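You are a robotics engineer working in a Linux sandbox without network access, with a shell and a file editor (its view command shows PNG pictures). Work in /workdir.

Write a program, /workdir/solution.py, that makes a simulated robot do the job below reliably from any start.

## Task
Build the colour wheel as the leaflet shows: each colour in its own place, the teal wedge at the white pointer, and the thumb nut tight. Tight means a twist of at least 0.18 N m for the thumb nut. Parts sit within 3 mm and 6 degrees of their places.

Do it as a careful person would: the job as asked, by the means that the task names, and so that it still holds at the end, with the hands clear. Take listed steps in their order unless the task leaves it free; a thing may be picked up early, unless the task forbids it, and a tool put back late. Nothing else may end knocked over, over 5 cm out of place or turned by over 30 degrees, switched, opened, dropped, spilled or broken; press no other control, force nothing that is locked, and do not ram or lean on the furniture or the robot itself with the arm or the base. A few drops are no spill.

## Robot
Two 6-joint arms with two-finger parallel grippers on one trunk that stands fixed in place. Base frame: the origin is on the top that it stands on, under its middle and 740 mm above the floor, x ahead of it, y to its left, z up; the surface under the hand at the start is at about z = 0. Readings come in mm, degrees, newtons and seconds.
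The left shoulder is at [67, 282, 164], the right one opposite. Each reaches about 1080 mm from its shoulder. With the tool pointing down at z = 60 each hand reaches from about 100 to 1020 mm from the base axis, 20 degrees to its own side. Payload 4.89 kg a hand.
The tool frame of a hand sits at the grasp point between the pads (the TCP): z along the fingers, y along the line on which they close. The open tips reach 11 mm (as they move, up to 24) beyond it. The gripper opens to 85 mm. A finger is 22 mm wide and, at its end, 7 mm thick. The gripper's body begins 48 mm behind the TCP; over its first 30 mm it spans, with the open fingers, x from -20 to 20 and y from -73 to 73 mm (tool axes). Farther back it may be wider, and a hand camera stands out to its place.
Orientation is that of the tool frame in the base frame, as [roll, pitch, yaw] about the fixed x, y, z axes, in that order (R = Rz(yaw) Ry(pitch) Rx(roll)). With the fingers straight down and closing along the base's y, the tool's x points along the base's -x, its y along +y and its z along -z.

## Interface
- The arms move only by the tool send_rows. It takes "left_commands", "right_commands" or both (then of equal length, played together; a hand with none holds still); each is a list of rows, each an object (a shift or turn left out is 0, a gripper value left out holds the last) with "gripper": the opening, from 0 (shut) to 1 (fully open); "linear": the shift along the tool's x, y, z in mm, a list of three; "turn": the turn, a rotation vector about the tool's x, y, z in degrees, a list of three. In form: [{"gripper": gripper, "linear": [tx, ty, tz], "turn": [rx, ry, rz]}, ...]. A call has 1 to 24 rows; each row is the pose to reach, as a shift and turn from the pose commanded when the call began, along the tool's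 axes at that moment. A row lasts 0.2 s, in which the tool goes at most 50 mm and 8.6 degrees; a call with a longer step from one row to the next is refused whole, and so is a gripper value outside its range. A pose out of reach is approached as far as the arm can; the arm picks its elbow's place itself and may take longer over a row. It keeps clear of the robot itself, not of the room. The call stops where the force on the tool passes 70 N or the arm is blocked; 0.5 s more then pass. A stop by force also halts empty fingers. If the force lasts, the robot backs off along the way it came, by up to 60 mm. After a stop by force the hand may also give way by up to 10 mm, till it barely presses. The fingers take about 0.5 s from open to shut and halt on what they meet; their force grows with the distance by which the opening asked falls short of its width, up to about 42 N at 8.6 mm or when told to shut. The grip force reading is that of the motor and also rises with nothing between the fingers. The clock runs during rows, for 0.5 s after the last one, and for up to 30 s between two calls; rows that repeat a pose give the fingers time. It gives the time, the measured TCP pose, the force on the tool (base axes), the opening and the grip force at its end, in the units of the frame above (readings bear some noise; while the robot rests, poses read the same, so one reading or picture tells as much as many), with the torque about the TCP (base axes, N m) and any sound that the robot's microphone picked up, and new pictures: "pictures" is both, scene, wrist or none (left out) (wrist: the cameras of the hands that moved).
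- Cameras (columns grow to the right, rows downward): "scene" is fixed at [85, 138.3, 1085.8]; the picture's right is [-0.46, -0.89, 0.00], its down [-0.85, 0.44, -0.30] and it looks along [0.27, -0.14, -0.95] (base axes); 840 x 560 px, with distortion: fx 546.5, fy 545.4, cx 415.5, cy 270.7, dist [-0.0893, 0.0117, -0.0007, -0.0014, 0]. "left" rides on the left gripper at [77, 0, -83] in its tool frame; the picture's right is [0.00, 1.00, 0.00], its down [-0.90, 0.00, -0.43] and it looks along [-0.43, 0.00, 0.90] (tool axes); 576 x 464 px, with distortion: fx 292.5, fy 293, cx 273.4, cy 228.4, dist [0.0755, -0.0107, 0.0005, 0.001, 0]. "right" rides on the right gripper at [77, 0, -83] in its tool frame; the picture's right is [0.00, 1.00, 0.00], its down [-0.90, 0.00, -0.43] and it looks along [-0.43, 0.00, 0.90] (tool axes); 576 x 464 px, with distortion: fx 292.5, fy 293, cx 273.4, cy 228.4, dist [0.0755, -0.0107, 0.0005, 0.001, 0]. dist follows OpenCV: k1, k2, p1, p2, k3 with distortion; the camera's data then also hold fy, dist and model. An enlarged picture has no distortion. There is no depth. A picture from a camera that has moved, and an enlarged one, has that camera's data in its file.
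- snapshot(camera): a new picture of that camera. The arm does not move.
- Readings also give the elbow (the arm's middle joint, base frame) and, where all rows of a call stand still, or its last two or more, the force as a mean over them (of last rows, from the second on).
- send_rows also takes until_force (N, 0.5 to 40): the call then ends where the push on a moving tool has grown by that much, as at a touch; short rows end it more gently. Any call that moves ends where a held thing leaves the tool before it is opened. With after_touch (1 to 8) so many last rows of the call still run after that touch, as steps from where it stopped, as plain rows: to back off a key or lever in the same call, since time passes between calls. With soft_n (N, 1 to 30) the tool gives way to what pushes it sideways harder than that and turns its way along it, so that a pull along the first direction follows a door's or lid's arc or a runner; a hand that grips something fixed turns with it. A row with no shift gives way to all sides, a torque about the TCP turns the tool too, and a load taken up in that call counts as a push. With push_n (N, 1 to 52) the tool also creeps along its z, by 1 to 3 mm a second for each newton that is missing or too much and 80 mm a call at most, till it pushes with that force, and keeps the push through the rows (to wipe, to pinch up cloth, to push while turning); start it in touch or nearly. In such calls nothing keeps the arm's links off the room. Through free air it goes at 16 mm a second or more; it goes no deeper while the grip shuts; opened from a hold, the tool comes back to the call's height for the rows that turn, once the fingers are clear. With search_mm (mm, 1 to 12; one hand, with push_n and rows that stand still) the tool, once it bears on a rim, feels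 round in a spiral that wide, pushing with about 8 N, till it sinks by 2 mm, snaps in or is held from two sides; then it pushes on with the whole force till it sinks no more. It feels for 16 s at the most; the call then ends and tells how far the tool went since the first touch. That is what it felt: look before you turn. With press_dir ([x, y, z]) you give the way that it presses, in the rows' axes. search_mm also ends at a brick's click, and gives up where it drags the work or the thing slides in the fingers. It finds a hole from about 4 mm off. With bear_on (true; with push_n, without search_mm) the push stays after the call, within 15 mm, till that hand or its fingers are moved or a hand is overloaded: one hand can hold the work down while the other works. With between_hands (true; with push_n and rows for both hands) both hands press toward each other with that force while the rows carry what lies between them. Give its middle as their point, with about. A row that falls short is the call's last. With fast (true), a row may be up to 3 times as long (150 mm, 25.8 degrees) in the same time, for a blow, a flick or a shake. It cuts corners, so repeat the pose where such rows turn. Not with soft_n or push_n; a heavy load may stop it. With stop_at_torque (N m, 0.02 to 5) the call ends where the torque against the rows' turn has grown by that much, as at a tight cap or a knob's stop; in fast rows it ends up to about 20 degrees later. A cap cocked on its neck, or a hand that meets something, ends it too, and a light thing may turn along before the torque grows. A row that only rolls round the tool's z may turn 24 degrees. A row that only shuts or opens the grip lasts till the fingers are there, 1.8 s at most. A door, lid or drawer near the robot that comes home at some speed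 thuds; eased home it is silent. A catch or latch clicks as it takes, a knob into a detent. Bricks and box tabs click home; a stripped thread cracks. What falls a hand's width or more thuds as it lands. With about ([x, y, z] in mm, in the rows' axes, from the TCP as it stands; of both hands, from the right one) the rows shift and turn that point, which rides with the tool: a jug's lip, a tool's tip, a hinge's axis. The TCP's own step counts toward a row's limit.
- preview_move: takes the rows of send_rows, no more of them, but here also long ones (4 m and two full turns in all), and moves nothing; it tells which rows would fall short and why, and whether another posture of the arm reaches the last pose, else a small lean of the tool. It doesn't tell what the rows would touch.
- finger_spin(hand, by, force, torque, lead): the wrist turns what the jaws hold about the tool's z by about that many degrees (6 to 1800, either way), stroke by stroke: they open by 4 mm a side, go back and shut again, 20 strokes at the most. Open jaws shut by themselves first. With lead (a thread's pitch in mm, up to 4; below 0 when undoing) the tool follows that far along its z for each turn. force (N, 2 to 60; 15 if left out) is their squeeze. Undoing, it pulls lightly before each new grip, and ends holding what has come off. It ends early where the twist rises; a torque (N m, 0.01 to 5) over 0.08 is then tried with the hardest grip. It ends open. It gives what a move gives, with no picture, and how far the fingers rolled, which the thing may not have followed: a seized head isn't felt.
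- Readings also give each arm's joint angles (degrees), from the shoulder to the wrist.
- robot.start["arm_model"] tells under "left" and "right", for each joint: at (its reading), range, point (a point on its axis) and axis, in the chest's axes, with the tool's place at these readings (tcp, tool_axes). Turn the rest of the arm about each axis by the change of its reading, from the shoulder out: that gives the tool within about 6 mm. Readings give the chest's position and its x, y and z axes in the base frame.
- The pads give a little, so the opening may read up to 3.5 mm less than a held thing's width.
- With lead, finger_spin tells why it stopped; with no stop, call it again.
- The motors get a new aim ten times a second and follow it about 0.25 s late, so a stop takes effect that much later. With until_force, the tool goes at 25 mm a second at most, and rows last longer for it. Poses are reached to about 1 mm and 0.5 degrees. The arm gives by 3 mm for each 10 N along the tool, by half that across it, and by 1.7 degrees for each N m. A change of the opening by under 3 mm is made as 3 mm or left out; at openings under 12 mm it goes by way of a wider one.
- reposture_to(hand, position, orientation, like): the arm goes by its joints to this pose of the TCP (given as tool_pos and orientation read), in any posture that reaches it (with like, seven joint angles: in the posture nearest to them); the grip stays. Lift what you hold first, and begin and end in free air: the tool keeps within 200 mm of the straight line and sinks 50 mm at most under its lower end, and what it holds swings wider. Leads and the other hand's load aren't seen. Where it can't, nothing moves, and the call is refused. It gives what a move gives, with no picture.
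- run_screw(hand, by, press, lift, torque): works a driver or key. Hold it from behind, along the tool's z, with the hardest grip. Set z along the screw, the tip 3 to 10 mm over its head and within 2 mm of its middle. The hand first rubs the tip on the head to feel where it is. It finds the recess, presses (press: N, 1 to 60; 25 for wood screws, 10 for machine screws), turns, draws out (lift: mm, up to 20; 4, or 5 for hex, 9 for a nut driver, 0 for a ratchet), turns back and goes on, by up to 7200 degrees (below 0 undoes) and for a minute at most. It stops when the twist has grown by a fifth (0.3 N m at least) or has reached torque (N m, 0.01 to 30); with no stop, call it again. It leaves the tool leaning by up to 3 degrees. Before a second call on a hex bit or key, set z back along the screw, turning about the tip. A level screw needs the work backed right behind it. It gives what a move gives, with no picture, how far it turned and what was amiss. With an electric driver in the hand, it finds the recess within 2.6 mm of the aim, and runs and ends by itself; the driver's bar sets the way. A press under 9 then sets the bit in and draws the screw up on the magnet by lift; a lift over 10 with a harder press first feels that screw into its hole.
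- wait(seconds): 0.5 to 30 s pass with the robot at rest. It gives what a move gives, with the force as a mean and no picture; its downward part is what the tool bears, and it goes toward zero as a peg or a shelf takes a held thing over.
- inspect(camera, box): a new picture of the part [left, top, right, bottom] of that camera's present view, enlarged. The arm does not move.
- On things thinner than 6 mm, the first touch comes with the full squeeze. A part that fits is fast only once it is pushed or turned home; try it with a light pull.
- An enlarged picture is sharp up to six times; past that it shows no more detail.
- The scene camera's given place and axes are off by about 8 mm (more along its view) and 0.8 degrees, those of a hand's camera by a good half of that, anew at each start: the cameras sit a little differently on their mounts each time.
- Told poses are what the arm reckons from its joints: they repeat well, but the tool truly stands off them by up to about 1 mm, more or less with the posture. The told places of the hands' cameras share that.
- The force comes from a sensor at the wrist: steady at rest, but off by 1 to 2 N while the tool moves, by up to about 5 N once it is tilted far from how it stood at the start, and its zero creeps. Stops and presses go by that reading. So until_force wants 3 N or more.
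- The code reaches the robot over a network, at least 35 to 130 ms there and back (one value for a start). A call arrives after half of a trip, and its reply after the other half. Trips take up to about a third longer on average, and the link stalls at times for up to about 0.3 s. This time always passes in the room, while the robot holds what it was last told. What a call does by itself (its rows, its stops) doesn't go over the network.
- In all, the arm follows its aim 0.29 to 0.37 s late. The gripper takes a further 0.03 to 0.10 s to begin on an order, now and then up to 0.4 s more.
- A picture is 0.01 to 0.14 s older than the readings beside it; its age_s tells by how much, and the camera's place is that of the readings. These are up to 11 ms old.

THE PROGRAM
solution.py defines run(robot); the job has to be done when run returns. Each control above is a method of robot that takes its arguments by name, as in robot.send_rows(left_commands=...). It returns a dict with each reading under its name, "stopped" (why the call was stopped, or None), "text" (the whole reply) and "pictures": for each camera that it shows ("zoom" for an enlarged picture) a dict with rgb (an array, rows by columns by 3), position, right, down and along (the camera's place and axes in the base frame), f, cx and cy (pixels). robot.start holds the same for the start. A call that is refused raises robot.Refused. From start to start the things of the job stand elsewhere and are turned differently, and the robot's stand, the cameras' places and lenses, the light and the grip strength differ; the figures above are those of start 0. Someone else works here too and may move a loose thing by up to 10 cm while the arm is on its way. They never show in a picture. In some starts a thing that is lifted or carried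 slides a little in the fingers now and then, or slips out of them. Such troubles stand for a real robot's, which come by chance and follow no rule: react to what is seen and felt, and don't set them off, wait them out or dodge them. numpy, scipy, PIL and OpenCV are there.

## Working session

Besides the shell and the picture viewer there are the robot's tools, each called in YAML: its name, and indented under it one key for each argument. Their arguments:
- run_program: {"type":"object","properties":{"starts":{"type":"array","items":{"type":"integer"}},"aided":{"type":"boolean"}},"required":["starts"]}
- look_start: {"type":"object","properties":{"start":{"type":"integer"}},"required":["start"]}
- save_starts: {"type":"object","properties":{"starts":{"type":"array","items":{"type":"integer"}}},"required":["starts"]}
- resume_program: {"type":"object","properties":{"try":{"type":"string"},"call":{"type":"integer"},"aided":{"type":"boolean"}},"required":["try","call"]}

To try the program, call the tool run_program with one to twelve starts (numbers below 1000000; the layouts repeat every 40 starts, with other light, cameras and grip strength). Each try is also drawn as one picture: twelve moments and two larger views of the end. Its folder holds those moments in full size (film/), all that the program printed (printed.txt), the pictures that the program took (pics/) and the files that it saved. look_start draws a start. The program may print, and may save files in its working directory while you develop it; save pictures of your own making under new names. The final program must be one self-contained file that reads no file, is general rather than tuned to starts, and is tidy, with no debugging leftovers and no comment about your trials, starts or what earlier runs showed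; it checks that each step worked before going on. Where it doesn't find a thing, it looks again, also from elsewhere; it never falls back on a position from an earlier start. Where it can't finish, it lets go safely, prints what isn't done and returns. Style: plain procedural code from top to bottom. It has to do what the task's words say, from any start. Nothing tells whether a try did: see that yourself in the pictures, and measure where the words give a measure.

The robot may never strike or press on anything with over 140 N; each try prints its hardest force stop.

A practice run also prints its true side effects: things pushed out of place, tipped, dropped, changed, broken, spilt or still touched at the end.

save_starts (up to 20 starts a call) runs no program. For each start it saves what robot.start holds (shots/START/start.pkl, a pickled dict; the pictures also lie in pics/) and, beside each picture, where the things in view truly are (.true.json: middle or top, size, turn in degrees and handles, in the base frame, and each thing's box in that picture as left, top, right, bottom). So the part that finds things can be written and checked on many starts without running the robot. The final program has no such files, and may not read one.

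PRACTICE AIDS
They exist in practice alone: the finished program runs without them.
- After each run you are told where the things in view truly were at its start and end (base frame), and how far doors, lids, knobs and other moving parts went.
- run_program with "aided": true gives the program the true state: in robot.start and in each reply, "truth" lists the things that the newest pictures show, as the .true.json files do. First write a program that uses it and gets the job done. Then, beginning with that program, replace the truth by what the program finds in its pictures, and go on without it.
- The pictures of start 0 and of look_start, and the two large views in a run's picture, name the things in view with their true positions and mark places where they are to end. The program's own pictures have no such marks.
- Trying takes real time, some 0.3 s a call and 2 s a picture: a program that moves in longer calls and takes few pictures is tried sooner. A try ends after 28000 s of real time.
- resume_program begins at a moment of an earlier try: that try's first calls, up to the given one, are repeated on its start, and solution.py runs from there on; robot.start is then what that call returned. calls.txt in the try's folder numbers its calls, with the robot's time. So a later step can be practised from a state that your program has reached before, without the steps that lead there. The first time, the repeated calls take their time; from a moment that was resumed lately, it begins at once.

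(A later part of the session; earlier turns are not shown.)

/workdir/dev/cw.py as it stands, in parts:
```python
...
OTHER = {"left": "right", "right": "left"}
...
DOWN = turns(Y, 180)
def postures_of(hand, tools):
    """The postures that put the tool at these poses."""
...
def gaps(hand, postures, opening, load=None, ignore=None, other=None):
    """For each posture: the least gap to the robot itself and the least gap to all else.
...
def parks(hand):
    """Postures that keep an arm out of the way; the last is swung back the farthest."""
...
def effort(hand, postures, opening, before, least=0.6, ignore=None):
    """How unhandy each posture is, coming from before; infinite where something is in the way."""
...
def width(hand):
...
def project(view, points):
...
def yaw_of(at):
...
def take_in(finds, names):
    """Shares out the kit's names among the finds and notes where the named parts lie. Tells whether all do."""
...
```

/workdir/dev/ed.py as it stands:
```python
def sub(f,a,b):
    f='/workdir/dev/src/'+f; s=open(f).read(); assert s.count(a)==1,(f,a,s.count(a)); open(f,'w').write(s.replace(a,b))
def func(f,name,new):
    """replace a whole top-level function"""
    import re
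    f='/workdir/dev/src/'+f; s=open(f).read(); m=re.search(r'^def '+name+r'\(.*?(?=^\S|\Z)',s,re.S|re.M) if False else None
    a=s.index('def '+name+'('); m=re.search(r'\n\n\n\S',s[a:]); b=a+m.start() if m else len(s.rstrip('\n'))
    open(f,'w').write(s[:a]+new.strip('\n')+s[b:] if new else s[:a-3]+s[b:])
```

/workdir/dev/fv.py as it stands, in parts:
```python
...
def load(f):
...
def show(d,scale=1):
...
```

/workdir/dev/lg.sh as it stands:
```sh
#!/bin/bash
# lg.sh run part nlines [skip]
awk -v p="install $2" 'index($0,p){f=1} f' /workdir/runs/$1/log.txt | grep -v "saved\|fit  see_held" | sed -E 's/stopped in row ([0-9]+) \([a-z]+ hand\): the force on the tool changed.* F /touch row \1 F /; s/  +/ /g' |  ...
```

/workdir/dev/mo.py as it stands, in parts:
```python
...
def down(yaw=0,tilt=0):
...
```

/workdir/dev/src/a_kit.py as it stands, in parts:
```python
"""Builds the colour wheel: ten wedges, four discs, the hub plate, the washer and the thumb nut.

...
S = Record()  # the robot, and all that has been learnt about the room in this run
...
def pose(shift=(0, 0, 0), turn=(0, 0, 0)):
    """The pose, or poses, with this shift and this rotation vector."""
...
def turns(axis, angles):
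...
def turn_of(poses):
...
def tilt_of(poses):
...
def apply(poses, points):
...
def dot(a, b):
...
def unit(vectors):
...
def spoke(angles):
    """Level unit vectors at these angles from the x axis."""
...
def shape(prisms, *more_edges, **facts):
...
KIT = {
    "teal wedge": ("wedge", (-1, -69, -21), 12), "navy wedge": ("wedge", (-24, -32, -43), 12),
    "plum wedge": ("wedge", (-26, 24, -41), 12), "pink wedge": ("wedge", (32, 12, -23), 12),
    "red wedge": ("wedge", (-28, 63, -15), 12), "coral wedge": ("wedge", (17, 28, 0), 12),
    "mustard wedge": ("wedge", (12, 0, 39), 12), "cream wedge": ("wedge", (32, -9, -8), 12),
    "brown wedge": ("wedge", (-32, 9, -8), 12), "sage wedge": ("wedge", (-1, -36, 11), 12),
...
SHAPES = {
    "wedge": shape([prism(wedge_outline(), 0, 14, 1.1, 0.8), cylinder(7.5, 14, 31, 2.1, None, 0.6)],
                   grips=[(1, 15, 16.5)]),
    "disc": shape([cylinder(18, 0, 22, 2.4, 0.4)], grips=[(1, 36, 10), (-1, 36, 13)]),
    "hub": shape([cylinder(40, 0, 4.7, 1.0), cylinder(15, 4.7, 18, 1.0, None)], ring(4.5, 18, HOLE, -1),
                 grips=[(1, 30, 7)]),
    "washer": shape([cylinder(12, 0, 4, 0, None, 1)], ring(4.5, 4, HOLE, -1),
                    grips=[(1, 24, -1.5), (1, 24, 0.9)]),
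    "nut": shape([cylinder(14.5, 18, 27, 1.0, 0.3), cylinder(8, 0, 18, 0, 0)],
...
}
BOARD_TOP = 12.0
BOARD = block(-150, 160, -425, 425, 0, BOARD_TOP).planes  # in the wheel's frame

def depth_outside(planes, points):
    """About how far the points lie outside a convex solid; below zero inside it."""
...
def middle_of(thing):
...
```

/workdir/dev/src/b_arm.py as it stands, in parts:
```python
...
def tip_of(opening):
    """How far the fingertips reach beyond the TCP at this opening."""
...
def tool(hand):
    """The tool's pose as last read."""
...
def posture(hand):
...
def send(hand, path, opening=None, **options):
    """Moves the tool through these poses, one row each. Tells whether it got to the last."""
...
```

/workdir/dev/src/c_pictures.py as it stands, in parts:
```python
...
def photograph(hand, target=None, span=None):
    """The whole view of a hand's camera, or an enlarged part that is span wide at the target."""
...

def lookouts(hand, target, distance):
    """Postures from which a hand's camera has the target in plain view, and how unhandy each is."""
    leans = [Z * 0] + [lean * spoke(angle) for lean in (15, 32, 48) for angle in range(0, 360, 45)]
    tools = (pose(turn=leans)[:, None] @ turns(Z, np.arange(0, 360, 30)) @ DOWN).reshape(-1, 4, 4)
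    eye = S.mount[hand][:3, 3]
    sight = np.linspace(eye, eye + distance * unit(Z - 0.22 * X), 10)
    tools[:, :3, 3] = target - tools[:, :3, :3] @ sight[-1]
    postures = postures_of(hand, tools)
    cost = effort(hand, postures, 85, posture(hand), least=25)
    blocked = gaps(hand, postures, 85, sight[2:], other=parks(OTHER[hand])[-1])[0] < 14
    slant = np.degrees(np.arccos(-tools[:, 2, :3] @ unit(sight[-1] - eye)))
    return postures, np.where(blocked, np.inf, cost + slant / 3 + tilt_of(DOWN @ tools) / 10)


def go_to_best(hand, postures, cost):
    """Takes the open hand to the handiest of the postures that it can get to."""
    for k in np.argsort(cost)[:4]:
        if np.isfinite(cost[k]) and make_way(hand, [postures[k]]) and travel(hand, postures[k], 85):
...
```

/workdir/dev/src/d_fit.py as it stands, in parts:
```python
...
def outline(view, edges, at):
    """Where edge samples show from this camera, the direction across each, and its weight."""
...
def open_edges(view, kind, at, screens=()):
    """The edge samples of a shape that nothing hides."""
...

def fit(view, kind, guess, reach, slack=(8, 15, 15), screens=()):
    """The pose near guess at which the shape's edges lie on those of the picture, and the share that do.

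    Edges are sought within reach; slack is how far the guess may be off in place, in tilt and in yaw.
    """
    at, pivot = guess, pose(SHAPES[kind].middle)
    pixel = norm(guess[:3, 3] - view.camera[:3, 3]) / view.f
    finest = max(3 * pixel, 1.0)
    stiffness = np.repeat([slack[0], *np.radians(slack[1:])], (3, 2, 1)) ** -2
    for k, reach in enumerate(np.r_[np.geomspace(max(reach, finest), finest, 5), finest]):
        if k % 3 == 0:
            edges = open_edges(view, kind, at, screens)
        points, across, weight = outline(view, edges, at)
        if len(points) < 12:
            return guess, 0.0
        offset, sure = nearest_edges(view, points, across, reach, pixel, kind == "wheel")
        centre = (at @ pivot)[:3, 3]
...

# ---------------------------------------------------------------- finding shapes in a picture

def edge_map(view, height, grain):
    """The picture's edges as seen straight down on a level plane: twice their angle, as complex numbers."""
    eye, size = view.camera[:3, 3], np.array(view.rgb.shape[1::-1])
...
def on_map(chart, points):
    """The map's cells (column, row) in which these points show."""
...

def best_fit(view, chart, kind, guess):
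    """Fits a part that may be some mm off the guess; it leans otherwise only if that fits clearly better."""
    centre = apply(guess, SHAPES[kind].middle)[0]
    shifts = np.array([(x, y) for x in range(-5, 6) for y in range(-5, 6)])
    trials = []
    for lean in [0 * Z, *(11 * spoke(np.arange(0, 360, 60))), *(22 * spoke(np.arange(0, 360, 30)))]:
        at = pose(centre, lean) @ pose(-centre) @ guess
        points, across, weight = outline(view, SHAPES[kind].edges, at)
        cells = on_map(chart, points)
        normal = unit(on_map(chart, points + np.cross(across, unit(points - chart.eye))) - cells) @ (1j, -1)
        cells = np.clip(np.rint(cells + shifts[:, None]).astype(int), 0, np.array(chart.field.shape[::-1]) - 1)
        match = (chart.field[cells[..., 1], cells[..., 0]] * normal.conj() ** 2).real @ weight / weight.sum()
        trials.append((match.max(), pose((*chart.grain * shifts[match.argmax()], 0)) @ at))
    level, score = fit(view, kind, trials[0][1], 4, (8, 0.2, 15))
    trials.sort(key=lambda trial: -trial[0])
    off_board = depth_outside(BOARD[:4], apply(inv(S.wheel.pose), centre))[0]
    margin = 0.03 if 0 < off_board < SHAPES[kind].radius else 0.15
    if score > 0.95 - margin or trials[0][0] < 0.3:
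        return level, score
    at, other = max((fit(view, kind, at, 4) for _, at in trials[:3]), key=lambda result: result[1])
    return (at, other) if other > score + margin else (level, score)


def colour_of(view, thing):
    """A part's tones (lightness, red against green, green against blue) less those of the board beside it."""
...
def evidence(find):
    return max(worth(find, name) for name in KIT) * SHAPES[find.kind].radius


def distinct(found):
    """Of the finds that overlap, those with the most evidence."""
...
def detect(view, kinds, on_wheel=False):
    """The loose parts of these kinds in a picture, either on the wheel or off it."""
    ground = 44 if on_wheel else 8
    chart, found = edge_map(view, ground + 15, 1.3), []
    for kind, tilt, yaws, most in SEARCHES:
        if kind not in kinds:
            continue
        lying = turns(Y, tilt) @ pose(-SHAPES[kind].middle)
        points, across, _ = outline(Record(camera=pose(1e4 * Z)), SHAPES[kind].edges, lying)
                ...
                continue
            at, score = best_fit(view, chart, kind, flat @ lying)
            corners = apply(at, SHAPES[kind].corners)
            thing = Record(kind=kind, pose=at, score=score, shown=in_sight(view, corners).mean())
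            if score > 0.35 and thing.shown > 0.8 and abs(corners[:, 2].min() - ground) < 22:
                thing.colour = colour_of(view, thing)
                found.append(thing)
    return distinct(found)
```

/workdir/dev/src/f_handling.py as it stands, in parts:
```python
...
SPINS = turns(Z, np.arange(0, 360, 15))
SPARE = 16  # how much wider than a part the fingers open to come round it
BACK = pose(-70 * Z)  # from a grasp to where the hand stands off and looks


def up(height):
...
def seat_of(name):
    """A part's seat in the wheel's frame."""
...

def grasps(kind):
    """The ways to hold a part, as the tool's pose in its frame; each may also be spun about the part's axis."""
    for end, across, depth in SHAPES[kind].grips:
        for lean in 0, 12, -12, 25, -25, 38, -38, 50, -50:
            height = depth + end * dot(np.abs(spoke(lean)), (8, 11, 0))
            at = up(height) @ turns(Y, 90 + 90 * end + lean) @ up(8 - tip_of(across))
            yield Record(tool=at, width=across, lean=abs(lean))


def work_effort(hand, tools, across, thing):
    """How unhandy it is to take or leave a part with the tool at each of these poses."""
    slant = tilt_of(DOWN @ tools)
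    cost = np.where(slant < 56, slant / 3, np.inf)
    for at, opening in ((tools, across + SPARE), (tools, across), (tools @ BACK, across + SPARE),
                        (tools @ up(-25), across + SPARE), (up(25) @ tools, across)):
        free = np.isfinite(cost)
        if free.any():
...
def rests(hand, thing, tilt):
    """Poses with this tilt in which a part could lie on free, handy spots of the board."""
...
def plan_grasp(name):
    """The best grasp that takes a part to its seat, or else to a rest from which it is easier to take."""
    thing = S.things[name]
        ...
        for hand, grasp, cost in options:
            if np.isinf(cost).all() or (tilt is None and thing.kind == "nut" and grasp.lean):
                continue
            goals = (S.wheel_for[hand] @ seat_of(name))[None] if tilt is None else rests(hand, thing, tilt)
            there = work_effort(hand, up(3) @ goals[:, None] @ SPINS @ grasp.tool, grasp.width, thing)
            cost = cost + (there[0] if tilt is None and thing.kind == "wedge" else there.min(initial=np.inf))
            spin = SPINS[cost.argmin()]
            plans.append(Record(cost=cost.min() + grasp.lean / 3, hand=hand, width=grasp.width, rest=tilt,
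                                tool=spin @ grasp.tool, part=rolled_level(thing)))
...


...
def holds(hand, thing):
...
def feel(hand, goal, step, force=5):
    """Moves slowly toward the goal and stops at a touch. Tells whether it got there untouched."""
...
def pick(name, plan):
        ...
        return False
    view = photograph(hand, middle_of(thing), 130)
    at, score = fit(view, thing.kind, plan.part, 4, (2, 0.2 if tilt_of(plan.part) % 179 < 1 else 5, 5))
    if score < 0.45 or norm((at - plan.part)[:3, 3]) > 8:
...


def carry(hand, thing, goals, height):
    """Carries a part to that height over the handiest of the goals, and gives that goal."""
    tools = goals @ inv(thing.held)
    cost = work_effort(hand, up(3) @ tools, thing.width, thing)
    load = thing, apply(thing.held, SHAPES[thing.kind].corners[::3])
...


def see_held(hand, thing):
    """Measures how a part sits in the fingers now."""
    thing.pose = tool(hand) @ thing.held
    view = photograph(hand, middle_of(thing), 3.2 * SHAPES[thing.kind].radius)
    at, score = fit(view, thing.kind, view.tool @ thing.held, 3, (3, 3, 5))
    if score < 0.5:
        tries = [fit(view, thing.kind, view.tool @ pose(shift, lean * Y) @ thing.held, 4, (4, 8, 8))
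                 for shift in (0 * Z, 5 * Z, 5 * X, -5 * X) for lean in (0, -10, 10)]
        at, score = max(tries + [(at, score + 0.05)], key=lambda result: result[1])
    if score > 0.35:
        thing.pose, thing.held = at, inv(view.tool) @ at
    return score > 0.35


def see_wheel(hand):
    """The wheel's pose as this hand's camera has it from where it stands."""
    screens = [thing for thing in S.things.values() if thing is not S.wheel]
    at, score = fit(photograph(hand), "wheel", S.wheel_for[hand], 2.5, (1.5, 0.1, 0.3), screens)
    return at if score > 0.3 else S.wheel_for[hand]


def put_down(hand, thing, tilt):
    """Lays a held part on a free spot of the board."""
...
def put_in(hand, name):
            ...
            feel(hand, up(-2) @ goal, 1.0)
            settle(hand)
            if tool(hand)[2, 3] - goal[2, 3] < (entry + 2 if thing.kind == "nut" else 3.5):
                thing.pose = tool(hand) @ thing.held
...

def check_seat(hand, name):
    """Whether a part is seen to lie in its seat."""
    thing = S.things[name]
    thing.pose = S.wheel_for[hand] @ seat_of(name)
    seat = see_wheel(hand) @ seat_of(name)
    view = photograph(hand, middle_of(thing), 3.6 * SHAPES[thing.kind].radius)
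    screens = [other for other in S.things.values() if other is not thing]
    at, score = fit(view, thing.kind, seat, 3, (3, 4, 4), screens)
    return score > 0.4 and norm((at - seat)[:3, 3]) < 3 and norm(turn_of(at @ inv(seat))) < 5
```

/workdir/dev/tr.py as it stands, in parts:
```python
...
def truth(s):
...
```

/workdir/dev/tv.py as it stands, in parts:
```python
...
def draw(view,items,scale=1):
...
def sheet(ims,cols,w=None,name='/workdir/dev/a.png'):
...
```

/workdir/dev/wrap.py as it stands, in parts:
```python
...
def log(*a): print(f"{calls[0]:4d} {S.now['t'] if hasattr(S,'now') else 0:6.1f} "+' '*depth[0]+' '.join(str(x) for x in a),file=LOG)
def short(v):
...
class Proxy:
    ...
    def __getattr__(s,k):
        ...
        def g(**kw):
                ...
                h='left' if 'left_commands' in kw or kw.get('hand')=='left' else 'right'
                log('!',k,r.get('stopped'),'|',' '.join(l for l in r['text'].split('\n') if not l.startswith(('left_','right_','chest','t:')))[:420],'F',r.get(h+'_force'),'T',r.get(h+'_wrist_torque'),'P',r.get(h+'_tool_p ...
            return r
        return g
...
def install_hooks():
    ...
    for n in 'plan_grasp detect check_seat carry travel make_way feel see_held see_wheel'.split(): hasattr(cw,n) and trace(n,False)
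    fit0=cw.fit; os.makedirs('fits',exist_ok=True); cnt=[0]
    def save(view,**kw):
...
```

```bash
cd /workdir/dev; export OMP_NUM_THREADS=1 OPENBLAS_NUM_THREADS=1; python3 - <<'E'
from ed import *
func('b_arm.py','settle','''
def settle():
    S.now = S.robot.wait(seconds=0.5)
''')
sub('b_arm.py','''            settle(hand)
            return False''','''            settle()
            S.aim[hand] = tool(hand)
            return False''')
sub('c_pictures.py','    settle(hand)\n','    settle()\n')
# slack: across, height, tilt, yaw
sub('d_fit.py','slack=(8, 15, 15)','slack=(8, 8, 15, 15)')
sub('d_fit.py','slack is how far the guess may be off in place, in tilt and in yaw.','slack is how far the guess may be off: sideways, in height, in tilt and in yaw.')
sub('d_fit.py','np.repeat([slack[0], *np.radians(slack[1:])], (3, 2, 1))','np.repeat([*slack[:2], *np.radians(slack[2:])], (2, 1, 2, 1))')
func('d_fit.py','best_fit','''
def standing_on(height, kind, at, eye):
    """The pose moved along the line of sight until the part's lowest point is at that height."""
    ray = apply(at, SHAPES[kind].middle)[0] - eye
    return pose(ray * (height - apply(at, SHAPES[kind].corners)[:, 2].min()) / ray[2]) @ at


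def best_fit(view, chart, kind, guess):
    """Fits a part that may be some mm off the guess; it leans otherwise only if that fits clearly better."""
    centre = apply(guess, SHAPES[kind].middle)[0]
    shifts = np.array([(x, y) for x in range(-5, 6) for y in range(-5, 6)])
    trials = []
    for lean in [0 * Z, *(11 * spoke(np.arange(0, 360, 60))), *(22 * spoke(np.arange(0, 360, 30)))]:
        at = pose(centre, lean) @ pose(-centre) @ guess
        points, across, weight = outline(view, SHAPES[kind].edges, at)
        cells = on_map(chart, points)
        normal = unit(on_map(chart, points + np.cross(across, unit(points - chart.eye))) - cells) @ (1j, -1)
        cells = np.clip(np.rint(cells + shifts[:, None]).astype(int), 0, np.array(chart.field.shape[::-1]) - 1)
        match = (chart.field[cells[..., 1], cells[..., 0]] * normal.conj() ** 2).real @ weight / weight.sum()
        trials.append((match.max(), pose((*chart.grain * shifts[match.argmax()], 0)) @ at))
    off_board = depth_outside(BOARD[:4], apply(inv(S.wheel.pose), centre))[0]
    margin = 0.03 if 0 < off_board < SHAPES[kind].radius else 0.15
    if chart.corner[2] > 45:
        level, score = fit(view, kind, trials[0][1], 4, (8, 8, 0.2, 15))
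    else:
        grounds = BOARD_TOP * (off_board < 0) + np.array([0, STAND_HEIGHT] if kind == "washer" else [0])
        level, score = best_of(fit(view, kind, standing_on(ground, kind, trials[0][1], chart.eye), 4, (8, 0.1, 0.2, 15))
                               for ground in grounds)
    trials.sort(key=lambda trial: -trial[0])
    if score > 0.95 - margin or trials[0][0] < 0.3:
        return level, score
    at, other = best_of(fit(view, kind, at, 4) for _, at in trials[:3])
    return (at, other) if other > score + margin and tilt_of(inv(guess) @ at) > 5 else (level, score)
''')
sub('d_fit.py','''

# ---------------------------------------------------------------- finding shapes in a picture
''','''

def best_of(fits):
    return max(fits, key=lambda result: result[1])


# ---------------------------------------------------------------- finding shapes in a picture
''')
sub('a_kit.py','BOARD_TOP = 12.0\n','BOARD_TOP, STAND_HEIGHT = 12.0, 8.0  # the washer waits on a small stand\n')
sub('d_fit.py','''            at, score = best_fit(view, chart, kind, flat @ lying)
''','''            ends = [0, 180] if (kind, tilt) == ("disc", 90) else [0]
            at, score = best_of(best_fit(view, chart, kind, flat @ turn @ lying) for turn in turns(Z, ends))
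''')
sub('d_fit.py','''                thing.colour = colour_of(view, thing)
''','''                thing.colour = colour_of(view, thing)
                thing.detail = outline(view, open_edges(view, kind, at), at)[2].sum()
''')
sub('d_fit.py','for name in KIT) * SHAPES[find.kind].radius','for name in KIT) * np.sqrt(find.detail * SHAPES[find.kind].radius)')

func('f_handling.py','grasps','''
def grasps(kind):
    """The ways to hold a part, as the tool's pose in its frame; each may also be spun about the part's axis."""
    for end, across, depth in SHAPES[kind].grips:
        for lean in 0, 12, -12, 25, -25, 38, -38, 50, -50:
            height = depth + end * dot(np.abs(spoke(lean)), (8, 11, 0))
            at = up(height) @ turns(Y, 90 + 90 * end + lean) @ up(8 - tip_of(across))
            yield Record(tool=at, width=across, lean=abs(lean))
    if kind in SIDE_GRIPS:
        height, diameter, length = SIDE_GRIPS[kind]
        for lean, roll in np.ndindex(3, 4):
            across = length if roll % 2 else diameter
            if lean == 1 or across == diameter:
                at = up(height) @ turns(Y, 70 + 20 * lean) @ turns(Z, 90 * roll) @ up(5 - tip_of(across))
                yield Record(tool=at, width=across, lean=90)
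''')
sub('f_handling.py','BACK = pose(-70 * Z)  # from a grasp to where the hand stands off and looks\n','BACK = pose(-70 * Z)  # from a grasp to where the hand stands off and looks\nSIDE_GRIPS = {"disc": (11, 36, 22), "nut": (19, 30, 27)}  # for a part that lies: where to hold it, its width and length\n')
sub('f_handling.py','(2, 0.2 if tilt_of(plan.part) % 179 < 1 else 5, 5))','(2, 0.7, 0.2, 5) if level else (2, 2, 5, 5))')
sub('f_handling.py','    view = photograph(hand, middle_of(thing), 130)\n','    view, level = photograph(hand, middle_of(thing), 130), abs(plan.part[2, 2]) > 0.999\n')
func('f_handling.py','see_held','''
def see_held(hand, thing):
    """Measures how a part sits in the fingers now. Tells whether it is there."""
    thing.pose = tool(hand) @ thing.held
    if not holds(hand, thing):
        return False
    view = photograph(hand, middle_of(thing), 2.6 * SHAPES[thing.kind].radius + 20)
    at, score = fit(view, thing.kind, view.tool @ thing.held, 3, (3, 3, 3, 5))
    if score < 0.55:
        at, score = best_of([(at, score + 0.05)] + [
            fit(view, thing.kind, view.tool @ pose(shift) @ thing.held @ pose(turn=lean * thing.held[1, :3]), 4, (4, 4, 8, 8))
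            for shift in (0 * Z, 5 * Z, 5 * X, -5 * X) for lean in (0, -10, 10)])
    if score > 0.35:
        thing.pose, thing.held = at, inv(view.tool) @ at
    return score > 0.35
''')
func('f_handling.py','see_wheel','''
def see_wheel(hand):
    """Notes where this hand's camera has the wheel, from where it stands now."""
    screens = [thing for thing in S.things.values() if thing is not S.wheel]
    at, score = fit(photograph(hand), "wheel", S.wheel_for[hand], 2.5, (1.5, 1.5, 0.1, 0.3), screens)
    if score > 0.35:
        S.wheel_for[hand] = pose(at[:3, 3], yaw_of(at) * Z)
''')
func('f_handling.py','put_in','''
def home_in(hand, goal):
    """Comes down to goal from one side, again and again with a better aim, until the tool reads right."""
    aim = goal
    for _ in range(5):
        way = up([6, 6, 6, 6, 6, 4.5, 3, 1.5, 0, 0]) @ aim
        way[1:3] = pose(2 * spoke(posture(hand)[0] + 90)) @ way[1:3]
        if not send(hand, way, until_force=6):
            return
        miss = (tool(hand) - goal)[:3, 3]
        if norm(miss[:2]) < 0.22:
            return
        aim = pose(-miss) @ aim


def press_down(hand, rows=2, **options):
    """Stands and pushes straight down, in the way that the options tell."""
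    options[hand + "_commands"] = [{"linear": [0, 0, 0]}] * rows
    S.now = S.robot.send_rows(press_dir=(-S.aim[hand][2, :3]).tolist(), **options)
    S.aim[hand] = tool(hand)


def put_in(hand, name):
    """Lines a held part up over its seat by eye and lowers it in by feel. Tells whether it went in."""
    thing, seat = S.things[name], seat_of(name)
    entry = (43.5 if thing.kind in ("wedge", "disc") else 84) - seat[2, 3]
    goals = S.wheel_for[hand] @ (seat[None] if thing.kind == "wedge" else seat @ SPINS)
    goal = carry(hand, thing, goals, max(entry + 20, 44))
    if goal is None or not see_held(hand, thing):
        return False
    seat = inv(S.wheel_for[hand]) @ goal
    see_wheel(hand)
    for search in 2, 3, 4:
        feel(hand, up(entry + 7.5) @ S.wheel_for[hand] @ seat @ inv(thing.held), 5)
        if not see_held(hand, thing):
            return False
        see_wheel(hand)
        goal = S.wheel_for[hand] @ seat @ inv(thing.held)
        home_in(hand, up(entry + 2) @ goal)
        feel(hand, up(goal[2, 3] - 2 - tool(hand)[2, 3]) @ S.aim[hand], 1 + entry / 50)
        if tool(hand)[2, 3] - goal[2, 3] > 3:
            press_down(hand, push_n=8, search_mm=search)
        if tool(hand)[2, 3] - goal[2, 3] < (entry + 2 if thing.kind == "nut" else 3):
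            thing.pose = tool(hand) @ thing.held
            return holds(hand, thing)
    return False
''')
func('f_handling.py','check_seat','''
def check_seat(hand, name):
    """Whether a part is seen to lie in its seat."""
    thing = S.things[name]
    thing.pose = seat = S.wheel_for[hand] @ seat_of(name)
    view = photograph(hand, middle_of(thing), 3.6 * SHAPES[thing.kind].radius)
    screens = [other for other in S.things.values() if other is not thing]
    at, score = fit(view, thing.kind, seat, 3, (3, 3, 4, 4), screens)
    return score > 0.4 and norm((at - seat)[:3, 3]) < 3 and norm(turn_of(at @ inv(seat))) < 5
''')
E
python3 build.py; ./lg.sh 012_start2 washer 44 | grep -n "check_seat\|pick" ; grep -B3 "check_seat False" ../runs/012_start2/log.txt | cut -c1-150
cat > t4.py <<'E'
"""re-run detect on saved views of runs; compare with the old finds"""
from fv import *
import multiprocessing as mp
def one(f):
    cv2.setNumThreads(1); d=load(f); vars(S).update(d['S']); S.things={}
    t=time.process_time(); r=detect(d['view'],d['kinds'],d['on_wheel']); return f,d['name'],r,time.process_time()-t
if __name__=='__main__':
    F=[f for a in sys.argv[1:] for f in sorted(glob.glob('/workdir/runs/'+a))]
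    R=mp.Pool(2).map(one,F); pickle.dump(R,open('t4.pkl','wb')); print(len(R),np.mean([r[3] for r in R]))
E
time python3 t4.py '012*/fits/*survey*'; python3 - <<'E'
from fv import *
import tr
R=pickle.load(open('t4.pkl','rb'))
NUT={0:(248,-368,26),2:(148,-342,14),7:(180,-396,14),9:(282,-419,26),10:(246,-217,14),20:(227,-440,14),13:(91,-46,14),34:(234,-478,14)}
for s in NUT:
    F=[t for f,n,r,_ in R if f'start{s}/' in f for t in r]; S.things={}; take_in(distinct(F),KIT); T=tr.truth(s); T={k.replace(' sample','').replace('steel ',''):v for k,v in T.items()}; T['thumb nut']=dict(centre=NUT[s],tilt=180*(s in(2,13)))
    e={n:(norm(middle_of(t)-T[n]['centre']),tilt_of(t.pose)-T[n]['tilt'],t.score) for n,t in S.things.items() if n in T}
    print(s,'missing',[n for n in KIT if n not in S.things],'bad',{n:np.round(v,2).tolist() for n,v in e.items() if v[0]>4 or abs(v[1])>5 or v[2]<.55},'nuts',[(round(float(tilt_of(t.pose))),round(t.score,2)) for t in F if t.kind=='nut'])
E
```

```text
6: 791 994.0 pick washer plan(right cost 16 rest None w24 lean 0 U[-13. 246. 46. -0. 90. -2
7: 794 999.0 fit 204 pick washer s0.95 d [-0.04 -0.04 -0.32] r [-0. 0. -0.]
8: 799 1007.9 = pick False 
13: 802 1010.6 pick washer plan(right cost 33 rest None w24 lean 0 U[ 19. 289. 39. 13. 122. -66
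14: 805 1017.5 fit 206 pick washer s0.95 d [-0.24 -0.34 0.6 ] r [-1. -0.3 0.2]
15: 809 1025.3 = pick True 
27: 834 1051.6 fit 214 check_seat washer s0.84 d [-0.22 -0.3 0.03] r [-0.1 0.5 -0. ]
28: 834 1051.6 = check_seat True 
35: 837 1056.0 pick thumb nut plan(right cost 58 rest 0 w30 lean 38 U[ 28. 121. 36. 30. 115. -36.]
36: 840 1060.3 fit 216 pick nut s0.76 d [-0.16 1.4 -1.62] r [-0. 0. -0.1]
38: 844 1066.5 = pick False 
43: 847 1069.3 pick thumb nut plan(right cost 58 rest 0 w30 lean 38 U[ 32. 122. 35. 28. 117. -40.]
44: 850 1073.6 fit 218 pick nut s0.72 d [-0.43 1.87 -0.36] r [-0. -0. 0.5]
 335  445.2   = put_in True 
 339  449.1    fit 82 see_wheel wheel s0.88 d [-0.1  -0.02 -0.27] r [-0.  -0.1  0. ]
 341  450.3   fit 83 check_seat wedge s0.57 d [ 1.52 -1.33  3.96] r [-2.4 -1.   0.2]
 341  450.3   = check_seat False 
64 2.53315593565625
0 missing ['thumb nut'] bad {'brown wedge': [1.42, 0.04, 0.48], 'gold disc': [4.18, 6.48, 0.87]} nuts []
2 missing [] bad {'gold disc': [5.37, 1.16, 0.86]} nuts [(180, 0.66), (180, 0.73), (13, 0.8)]
7 missing [] bad {'gold disc': [7.78, 17.54, 0.94]} nuts [(0, 0.73), (0, 0.83)]
9 missing [] bad {'black disc': [7.1, 0.54, 0.8], 'gold disc': [7.18, 11.48, 0.93]} nuts [(0, 0.75)]
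10 missing [] bad {'grey disc': [3.99, 11.04, 0.88], 'black disc': [1.54, 9.25, 0.98], 'gold disc': [10.37, 13.0, 0.91]} nuts [(0, 0.77)]
20 missing [] bad {'gold disc': [8.4, 17.78, 0.96]} nuts [(0, 0.8), (0, 0.76)]
13 missing ['thumb nut'] bad {'cream wedge': [16.3, 6.66, 0.73], 'white disc': [2.16, 8.32, 1.0], 'grey disc': [10.8, 8.46, 0.89], 'black disc': [5.18, -2.34, 0.81], 'gold disc': [5.1, 10.12, 0.93]} nuts []
34 missing [] bad {'black disc': [5.07, 2.19, 0.88], 'gold disc': [4.27, 4.0, 0.91]} nuts [(0, 0.8), (0, 0.7)]
real	1m28.134s
user	2m40.989s
sys	0m3.078s
```

```bash
cd /workdir/dev; export OMP_NUM_THREADS=1 OPENBLAS_NUM_THREADS=1; python3 - <<'E'
from fv import *
import tr
R=pickle.load(open('t4.pkl','rb')); ims=[]
for s,name in (7,'gold'),(10,'gold'),(20,'gold'),(13,'grey'),(13,'cream'):
  T=[t for n,t in tr.truth(s).items() if n.startswith(name)][0]; c=np.array(T['centre'])
  for f,n,r,_ in R:
    if f'start{s}/' in f:
      for t in r:
        if norm((middle_of(t)-c)[:2])<20:
            d=load(f); v=d['view']; vars(S).update(d['S']); g=pose((c[0],c[1],12))
            o=[fit(v,'disc',g,3,sl) for sl in((8,.1,.2,5),(8,8,.2,5))] if t.kind=='disc' else []
            print(s,f[-15:-11],t.kind,(middle_of(t)-c).round(1),round(float(tilt_of(t.pose))),round(t.score,2),'| from truth',[((a-g)[:3,3].round(1).tolist(),round(sc,2)) for a,sc in o])
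            if tilt_of(t.pose)>5 and len(ims)<12:
              for at in [t.pose]+[a for a,_ in o[:1]]:
                im=draw(v,[(t.kind,at,'')],4); p=(project(v,c)*4).astype(int); w=150 if t.kind=='disc' else 260; im=cv2.copyMakeBorder(im,w,w,w,w,0); ims.append(cv2.resize(im[p[1]:p[1]+2*w,p[0]:p[0]+2*w],(300,300)))
sheet(ims,6)
E
./lg.sh 012_start2 washer 16 | tail -12
```

```text
7 0001 disc [ 0.4 -1.8 -4.1] 1 0.84 | from truth [([-0.2, -0.5, -0.0], 0.76), ([0.6, -2.1, -5.1], 0.83)]
7 0003 disc [ 2.3  3.4 -6.6] 18 0.94 | from truth [([0.1, -0.7, -0.0], 0.63), ([0.8, 0.8, -5.9], 0.74)]
10 0001 disc [ 0.2 -1.2 -1.9] 2 0.88 | from truth [([-0.0, -0.7, -0.0], 0.77), ([0.7, -2.1, -4.6], 0.8)]
10 0003 disc [ 3.1  2.8 -9.5] 13 0.91 | from truth [([0.1, -0.1, -0.0], 0.69), ([1.1, 1.0, -5.8], 0.77)]
20 0001 disc [ 0.5 -1.  -4.1] 1 0.91 | from truth [([-0.2, 0.3, -0.0], 0.75), ([0.7, -1.3, -5.2], 0.85)]
20 0003 disc [ 1.4  4.8 -6.7] 18 0.96 | from truth [([-1.2, 0.9, -0.0], 0.69), ([-0.4, 2.2, -6.0], 0.78)]
13 0001 disc [ -3.3   0.2 -10.3] 8 0.89 | from truth [([0.3, -0.3, -0.0], 0.5), ([-1.9, 0.3, -9.4], 0.71)]
13 0002 disc [ 1.1 -0.6 -4.1] 2 0.73 | from truth [([0.5, -0.8, -0.0], 0.59), ([1.7, -0.4, -7.2], 0.72)]
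13 0001 wedge [ -4.8  -1.6 -12.5] 0 0.4 | from truth []
13 0002 wedge [ -0.2  -3.1 -12.5] 0 0.61 | from truth []
13 0003 wedge [ -5.8   3.2 -12.5] 0 0.46 | from truth []
13 0004 wedge [ -1.4   5.5 -15.3] 7 0.73 | from truth []
 791 994.0 = plan_grasp plan(right cost 16 rest None w24 lean 0 U[-13. 246. 46. -0. 90. -2.]) cpu2.5
 791 994.0 pick washer plan(right cost 16 rest None w24 lean 0 U[-13. 246. 46. -0. 90. -2
 794 999.0 fit 204 pick washer s0.95 d [-0.04 -0.04 -0.32] r [-0. 0. -0.]
 799 1007.9 = pick False 
 799 1007.9 spot washer [ 329.6 -345.8 22.7] 210 170
 802 1010.6 = detect [washer[ 331.4 -335.6 20.3]t35 s0.92 c[ 1. -11. -15.]] 
 802 1010.6 = spot True 
 802 1010.6 = plan_grasp plan(right cost 33 rest None w24 lean 0 U[ 19. 289. 39. 13. 122. -66.]) cpu2.4
 802 1010.6 pick washer plan(right cost 33 rest None w24 lean 0 U[ 19. 289. 39. 13. 122. -66
 805 1017.5 fit 206 pick washer s0.95 d [-0.24 -0.34 0.6 ] r [-1. -0.3 0.2]
 809 1025.3 = pick True 
 809 1025.3 put_in right washer
```

View /workdir/dev/a.png

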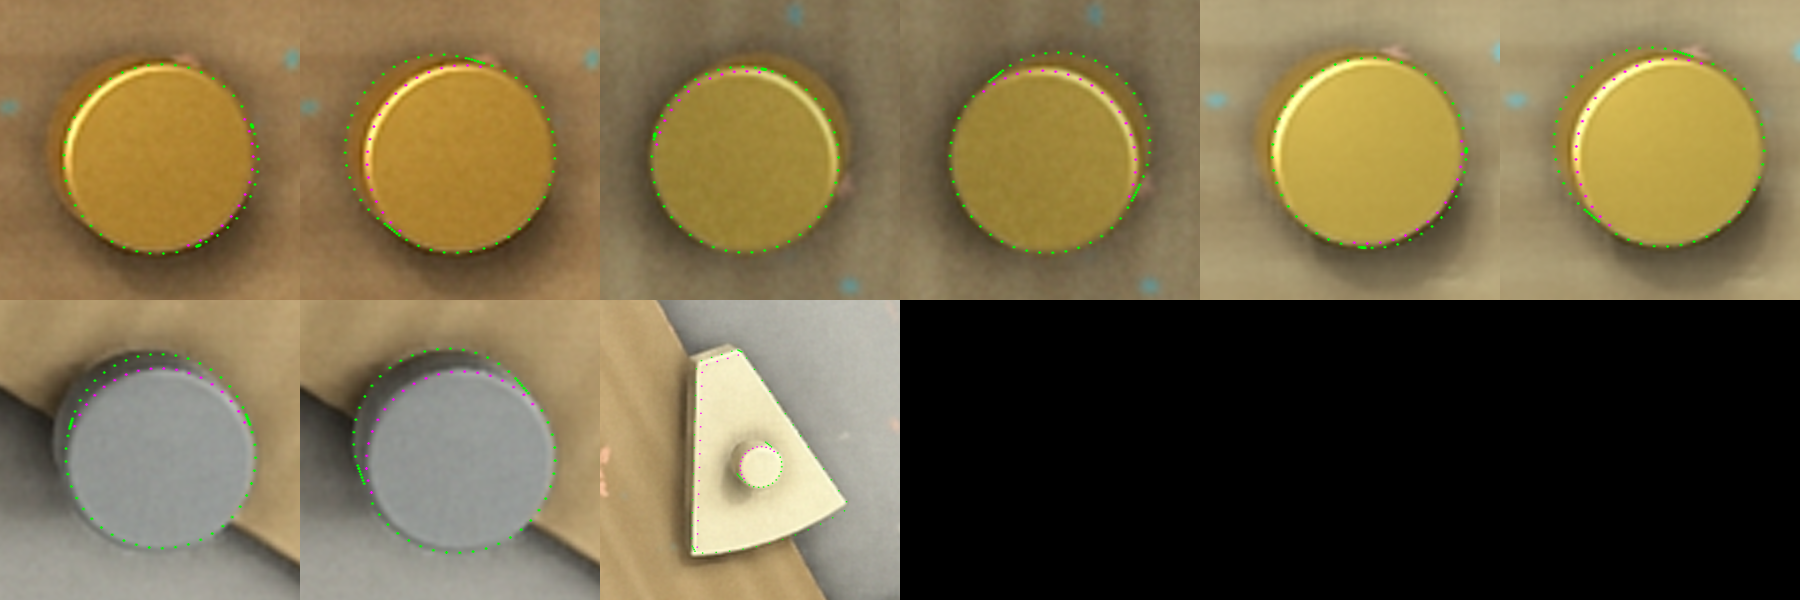

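```bash
cd /workdir/dev; export OMP_NUM_THREADS=1 OPENBLAS_NUM_THREADS=1; python3 - <<'E'
from ed import *
sub('d_fit.py','SHAPES[kind].radius else 0.15','SHAPES[kind].radius else 0.25')
sub('d_fit.py','''        grounds = BOARD_TOP * (off_board < 0) + np.array([0, STAND_HEIGHT] if kind == "washer" else [0])
''','''        grounds = [0] * int(off_board > -5) + [BOARD_TOP] * int(off_board < 12) + [STAND_TOP] * (kind == "washer")
''')
sub('a_kit.py','BOARD_TOP, STAND_HEIGHT = 12.0, 8.0','BOARD_TOP, STAND_TOP = 12.0, 20.0')
sub('a_kit.py','grips=[(1, 24, -1.5), (1, 24, 0.9)]','grips=[(1, 24, -3.5), (1, 24, 0.9)]')
func('c_pictures.py','lookouts','''
def lookouts(hand, target, distance):
    """Postures from which a hand's camera has the target in plain view, and how unhandy each is.

    From afar it looks steeply down. From near by it looks aslant, so that a part's sides show.
    """
    leans = [Z * 0] + [lean * spoke(angle) for lean in (15, 32, 48) for angle in range(0, 360, 45)]
    tools = (pose(turn=leans)[:, None] @ turns(Z, np.arange(0, 360, 30)) @ DOWN).reshape(-1, 4, 4)
    eye, best_slant = S.mount[hand][:3, 3], 12 if distance > 250 else 24
    sight = np.linspace(eye, eye + distance * turns(Y, -best_slant)[:3, 2], 10)
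    tools[:, :3, 3] = target - tools[:, :3, :3] @ sight[-1]
    postures = postures_of(hand, tools)
    cost = effort(hand, postures, 85, posture(hand), least=25)
    blocked = gaps(hand, postures, 85, sight[2:], other=parks(OTHER[hand])[-1])[0] < 14
    slant = np.degrees(np.arccos(-tools[:, 2, :3] @ unit(sight[-1] - eye)))
    return postures, np.where(blocked, np.inf, cost + np.abs(slant - best_slant) / 2 + tilt_of(DOWN @ tools) / 10)
''')
sub('f_handling.py','else (2, 2, 5, 5))','else (2, 2, 8, 8))')
sub('f_handling.py','work_effort(hand, up(3) @ goals[:, None]','work_effort(hand, up(clear) @ goals[:, None]')
sub('f_handling.py','work_effort(hand, up(3) @ tools','work_effort(hand, up(clear) @ tools')
s=open('src/f_handling.py').read().replace('up(clear)','up(5)'); open('src/f_handling.py','w').write(s)
sub('f_handling.py','yield Record(tool=at, width=across, lean=abs(lean))','yield Record(tool=at, width=across, cost=abs(lean) / 3 + 8 * (0 < depth < 3), upright=lean == 0)')
sub('f_handling.py','yield Record(tool=at, width=across, lean=90)','yield Record(tool=at, width=across, cost=15, upright=False)')
sub('f_handling.py','thing.kind == "nut" and grasp.lean)','thing.kind == "nut" and not grasp.upright)')
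sub('f_handling.py','cost=cost.min() + grasp.lean / 3','cost=cost.min() + grasp.cost')
sub('f_handling.py','(entry + 2 if thing.kind == "nut" else 3)','{"nut": entry + 2, "washer": 7}.get(thing.kind, 3)')
sub('f_handling.py','''        if tool(hand)[2, 3] - goal[2, 3] > 3:
''','''        if tool(hand)[2, 3] - goal[2, 3] > (7 if thing.kind == "washer" else 3):
''')
E
python3 build.py; python3 - <<'E'
s=open('wrap.py').read()
s=s.replace("    fit0=cw.fit;","""    holds0=cw.holds
    def holds(h,t):
        r=holds0(h,t)
        if not r: log('holds False',width(h),t.width)
        return r
    cw.holds=holds
    home0=cw.home_in
    def home_in(h,g):
        c=calls[0]; home0(h,g); log('home_in',calls[0]-c,(tool(h)-g)[:3,3].round(2))
    cw.home_in=home_in
    fit0=cw.fit;""")
s=s.replace("""' '.join(l for l in r['text'].split('\\n') if not l.startswith(('left_','right_','chest','t:')))[:420]""","""' '.join(l for l in r['text'].split('\\n') if not l.startswith(('left','right','chest','t:','stopped')))[:420]""")
open('wrap.py','w').write(s)
E
cat > plan1.py <<'E'
"""offline planning from a checkpoint"""
from fv import *
import wrap
def ck(run,pat):
    vars(S).update(pickle.load(open(sorted(glob.glob(f'/workdir/runs/{run}/ck*{pat}*'))[-1],'rb')))
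if __name__=='__main__':
  for run,name,flip in ('012_start7','grey disc',0),('012_start7','grey disc',1),('012_start20','white disc',0),('012_start20','white disc',1),('012_start2','thumb nut',0),('012_start7','thumb nut',0),('012_start20','thumb nut',0),('012_start34','thumb nut',0):
    ck(run,'install'); t=S.things[name]; c=middle_of(t)
    if 'nut' in name:
        for n in KIT:
            if n!=name and n in S.things: S.things[n].pose=S.wheel.pose@seat_of(n)
        t.pose=pose((c[0],c[1],13.5))@turns(Y,180*(run=='012_start2'))@pose(-13.5*Z)
    elif flip: t.pose=t.pose@pose(22*Z)@turns(X,180)
    for k in range(5):
        t0=time.time(); p=plan_grasp(name); print(run,name,wrap.short(t),'->',wrap.short(p),round(time.time()-t0,1))
        if p is None or p.rest is None: break
        t.held=inv(p.tool); t.width=p.width; goals=(rests(p.hand,t,p.rest)[:,None]@SPINS).reshape(-1,4,4); cost=work_effort(p.hand,up(5)@goals@p.tool,p.width,t); t.pose=goals[cost.argmin()]
E
python3 plan1.py 2>&1 | sed 's/ s0.*\] ->/ ->/'; rm -f log.txt; python3 fv.py 2 576 012_start2:83,206
```

```text
012_start7 grey disc disc[179.9 429.6  15.9]t90 -> plan(right cost 137 rest 90 w36 lean 70 U[  66.  822.   32.   -3.   65. -120.]) 0.2
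012_start7 grey disc disc[ 335.5 -161.4   30. ]t90 -> plan(left cost 86 rest None w36 lean 50 U[-66. 656.  41.  26. 122.  47.]) 0.5
012_start7 grey disc disc[179.9 429.6  15.9]t90 -> plan(right cost 137 rest 90 w36 lean 110 U[  66.  822.   32.   -3.   65. -120.]) 0.2
012_start7 grey disc disc[ 335.5 -161.4   30. ]t90 -> plan(left cost 73 rest None w36 lean 50 U[-36. 561.  41.  -5.  50. -98.]) 0.5
012_start20 white disc disc[179.8 408.5  16.9]t90 -> plan(right cost 125 rest 90 w36 lean 70 U[  65.  800.   33.   -5.   66. -116.]) 0.2
012_start20 white disc disc[ 334.8 -159.3   30. ]t90 -> plan(left cost 85 rest None w36 lean 50 U[-66. 654.  41.  26. 122.  47.]) 0.5
012_start20 white disc disc[179.8 408.5  16.9]t90 -> plan(right cost 125 rest 90 w36 lean 110 U[  65.  800.   33.   -5.   66. -116.]) 0.2
012_start20 white disc disc[ 334.8 -159.3   30. ]t90 -> plan(left cost 66 rest None w36 lean 50 U[-36. 559.  41.  -5.  50. -97.]) 0.4
012_start2 thumb nut nut[ 150.5 -340.2   13.5]t180 -> plan(right cost 76 rest 90 w16 lean 142 U[ 31. 126.  37.  29. 116. 142.]) 0.6
012_start2 thumb nut nut[ 434.  -310.8   26.6]t90 -> plan(right cost 33 rest 90 w30 lean 90 U[  -5.  367.   45.   -0.   90. -125.]) 1.6
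012_start2 thumb nut nut[ 334.3 -160.6   26.6]t90 -> plan(right cost 73 rest 0 w30 lean 50 U[ -12.  219.   38.   10.   51. -106.]) 0.6
012_start2 thumb nut nut[ 384.2 -210.7   25.5]t0 -> plan(right cost 10 rest None w30 lean 0 U[ 13. 362.  51.  -0.  90. -62.]) 0.6
012_start7 thumb nut nut[ 181.1 -395.3   13.5]t0 -> plan(right cost 64 rest 0 w30 lean 38 U[  1. 128.  41.  29. 115. -38.]) 0.8
012_start7 thumb nut nut[ 385.6 -261.3   25.5]t0 -> plan(right cost 23 rest None w30 lean 0 U[  4. 336.  51.  -0.  90.   4.]) 0.6
012_start20 thumb nut nut[ 228.1 -437.8   13.5]t0 -> plan(left cost 112 rest None w30 lean 0 U[-70. 864.  39.  -0.  90.  50.]) 0.4
012_start34 thumb nut nut[ 234.4 -477.1   13.5]t0 -> plan(right cost 35 rest 0 w30 lean 12 U[-49. 160.  41.   8.  99. -48.]) 1.3
012_start34 thumb nut nut[ 384.7 -311.4   25.5]t0 -> plan(right cost 19 rest None w30 lean 0 U[ -5. 315.  51.  -0.  90.  -5.]) 0.7
```

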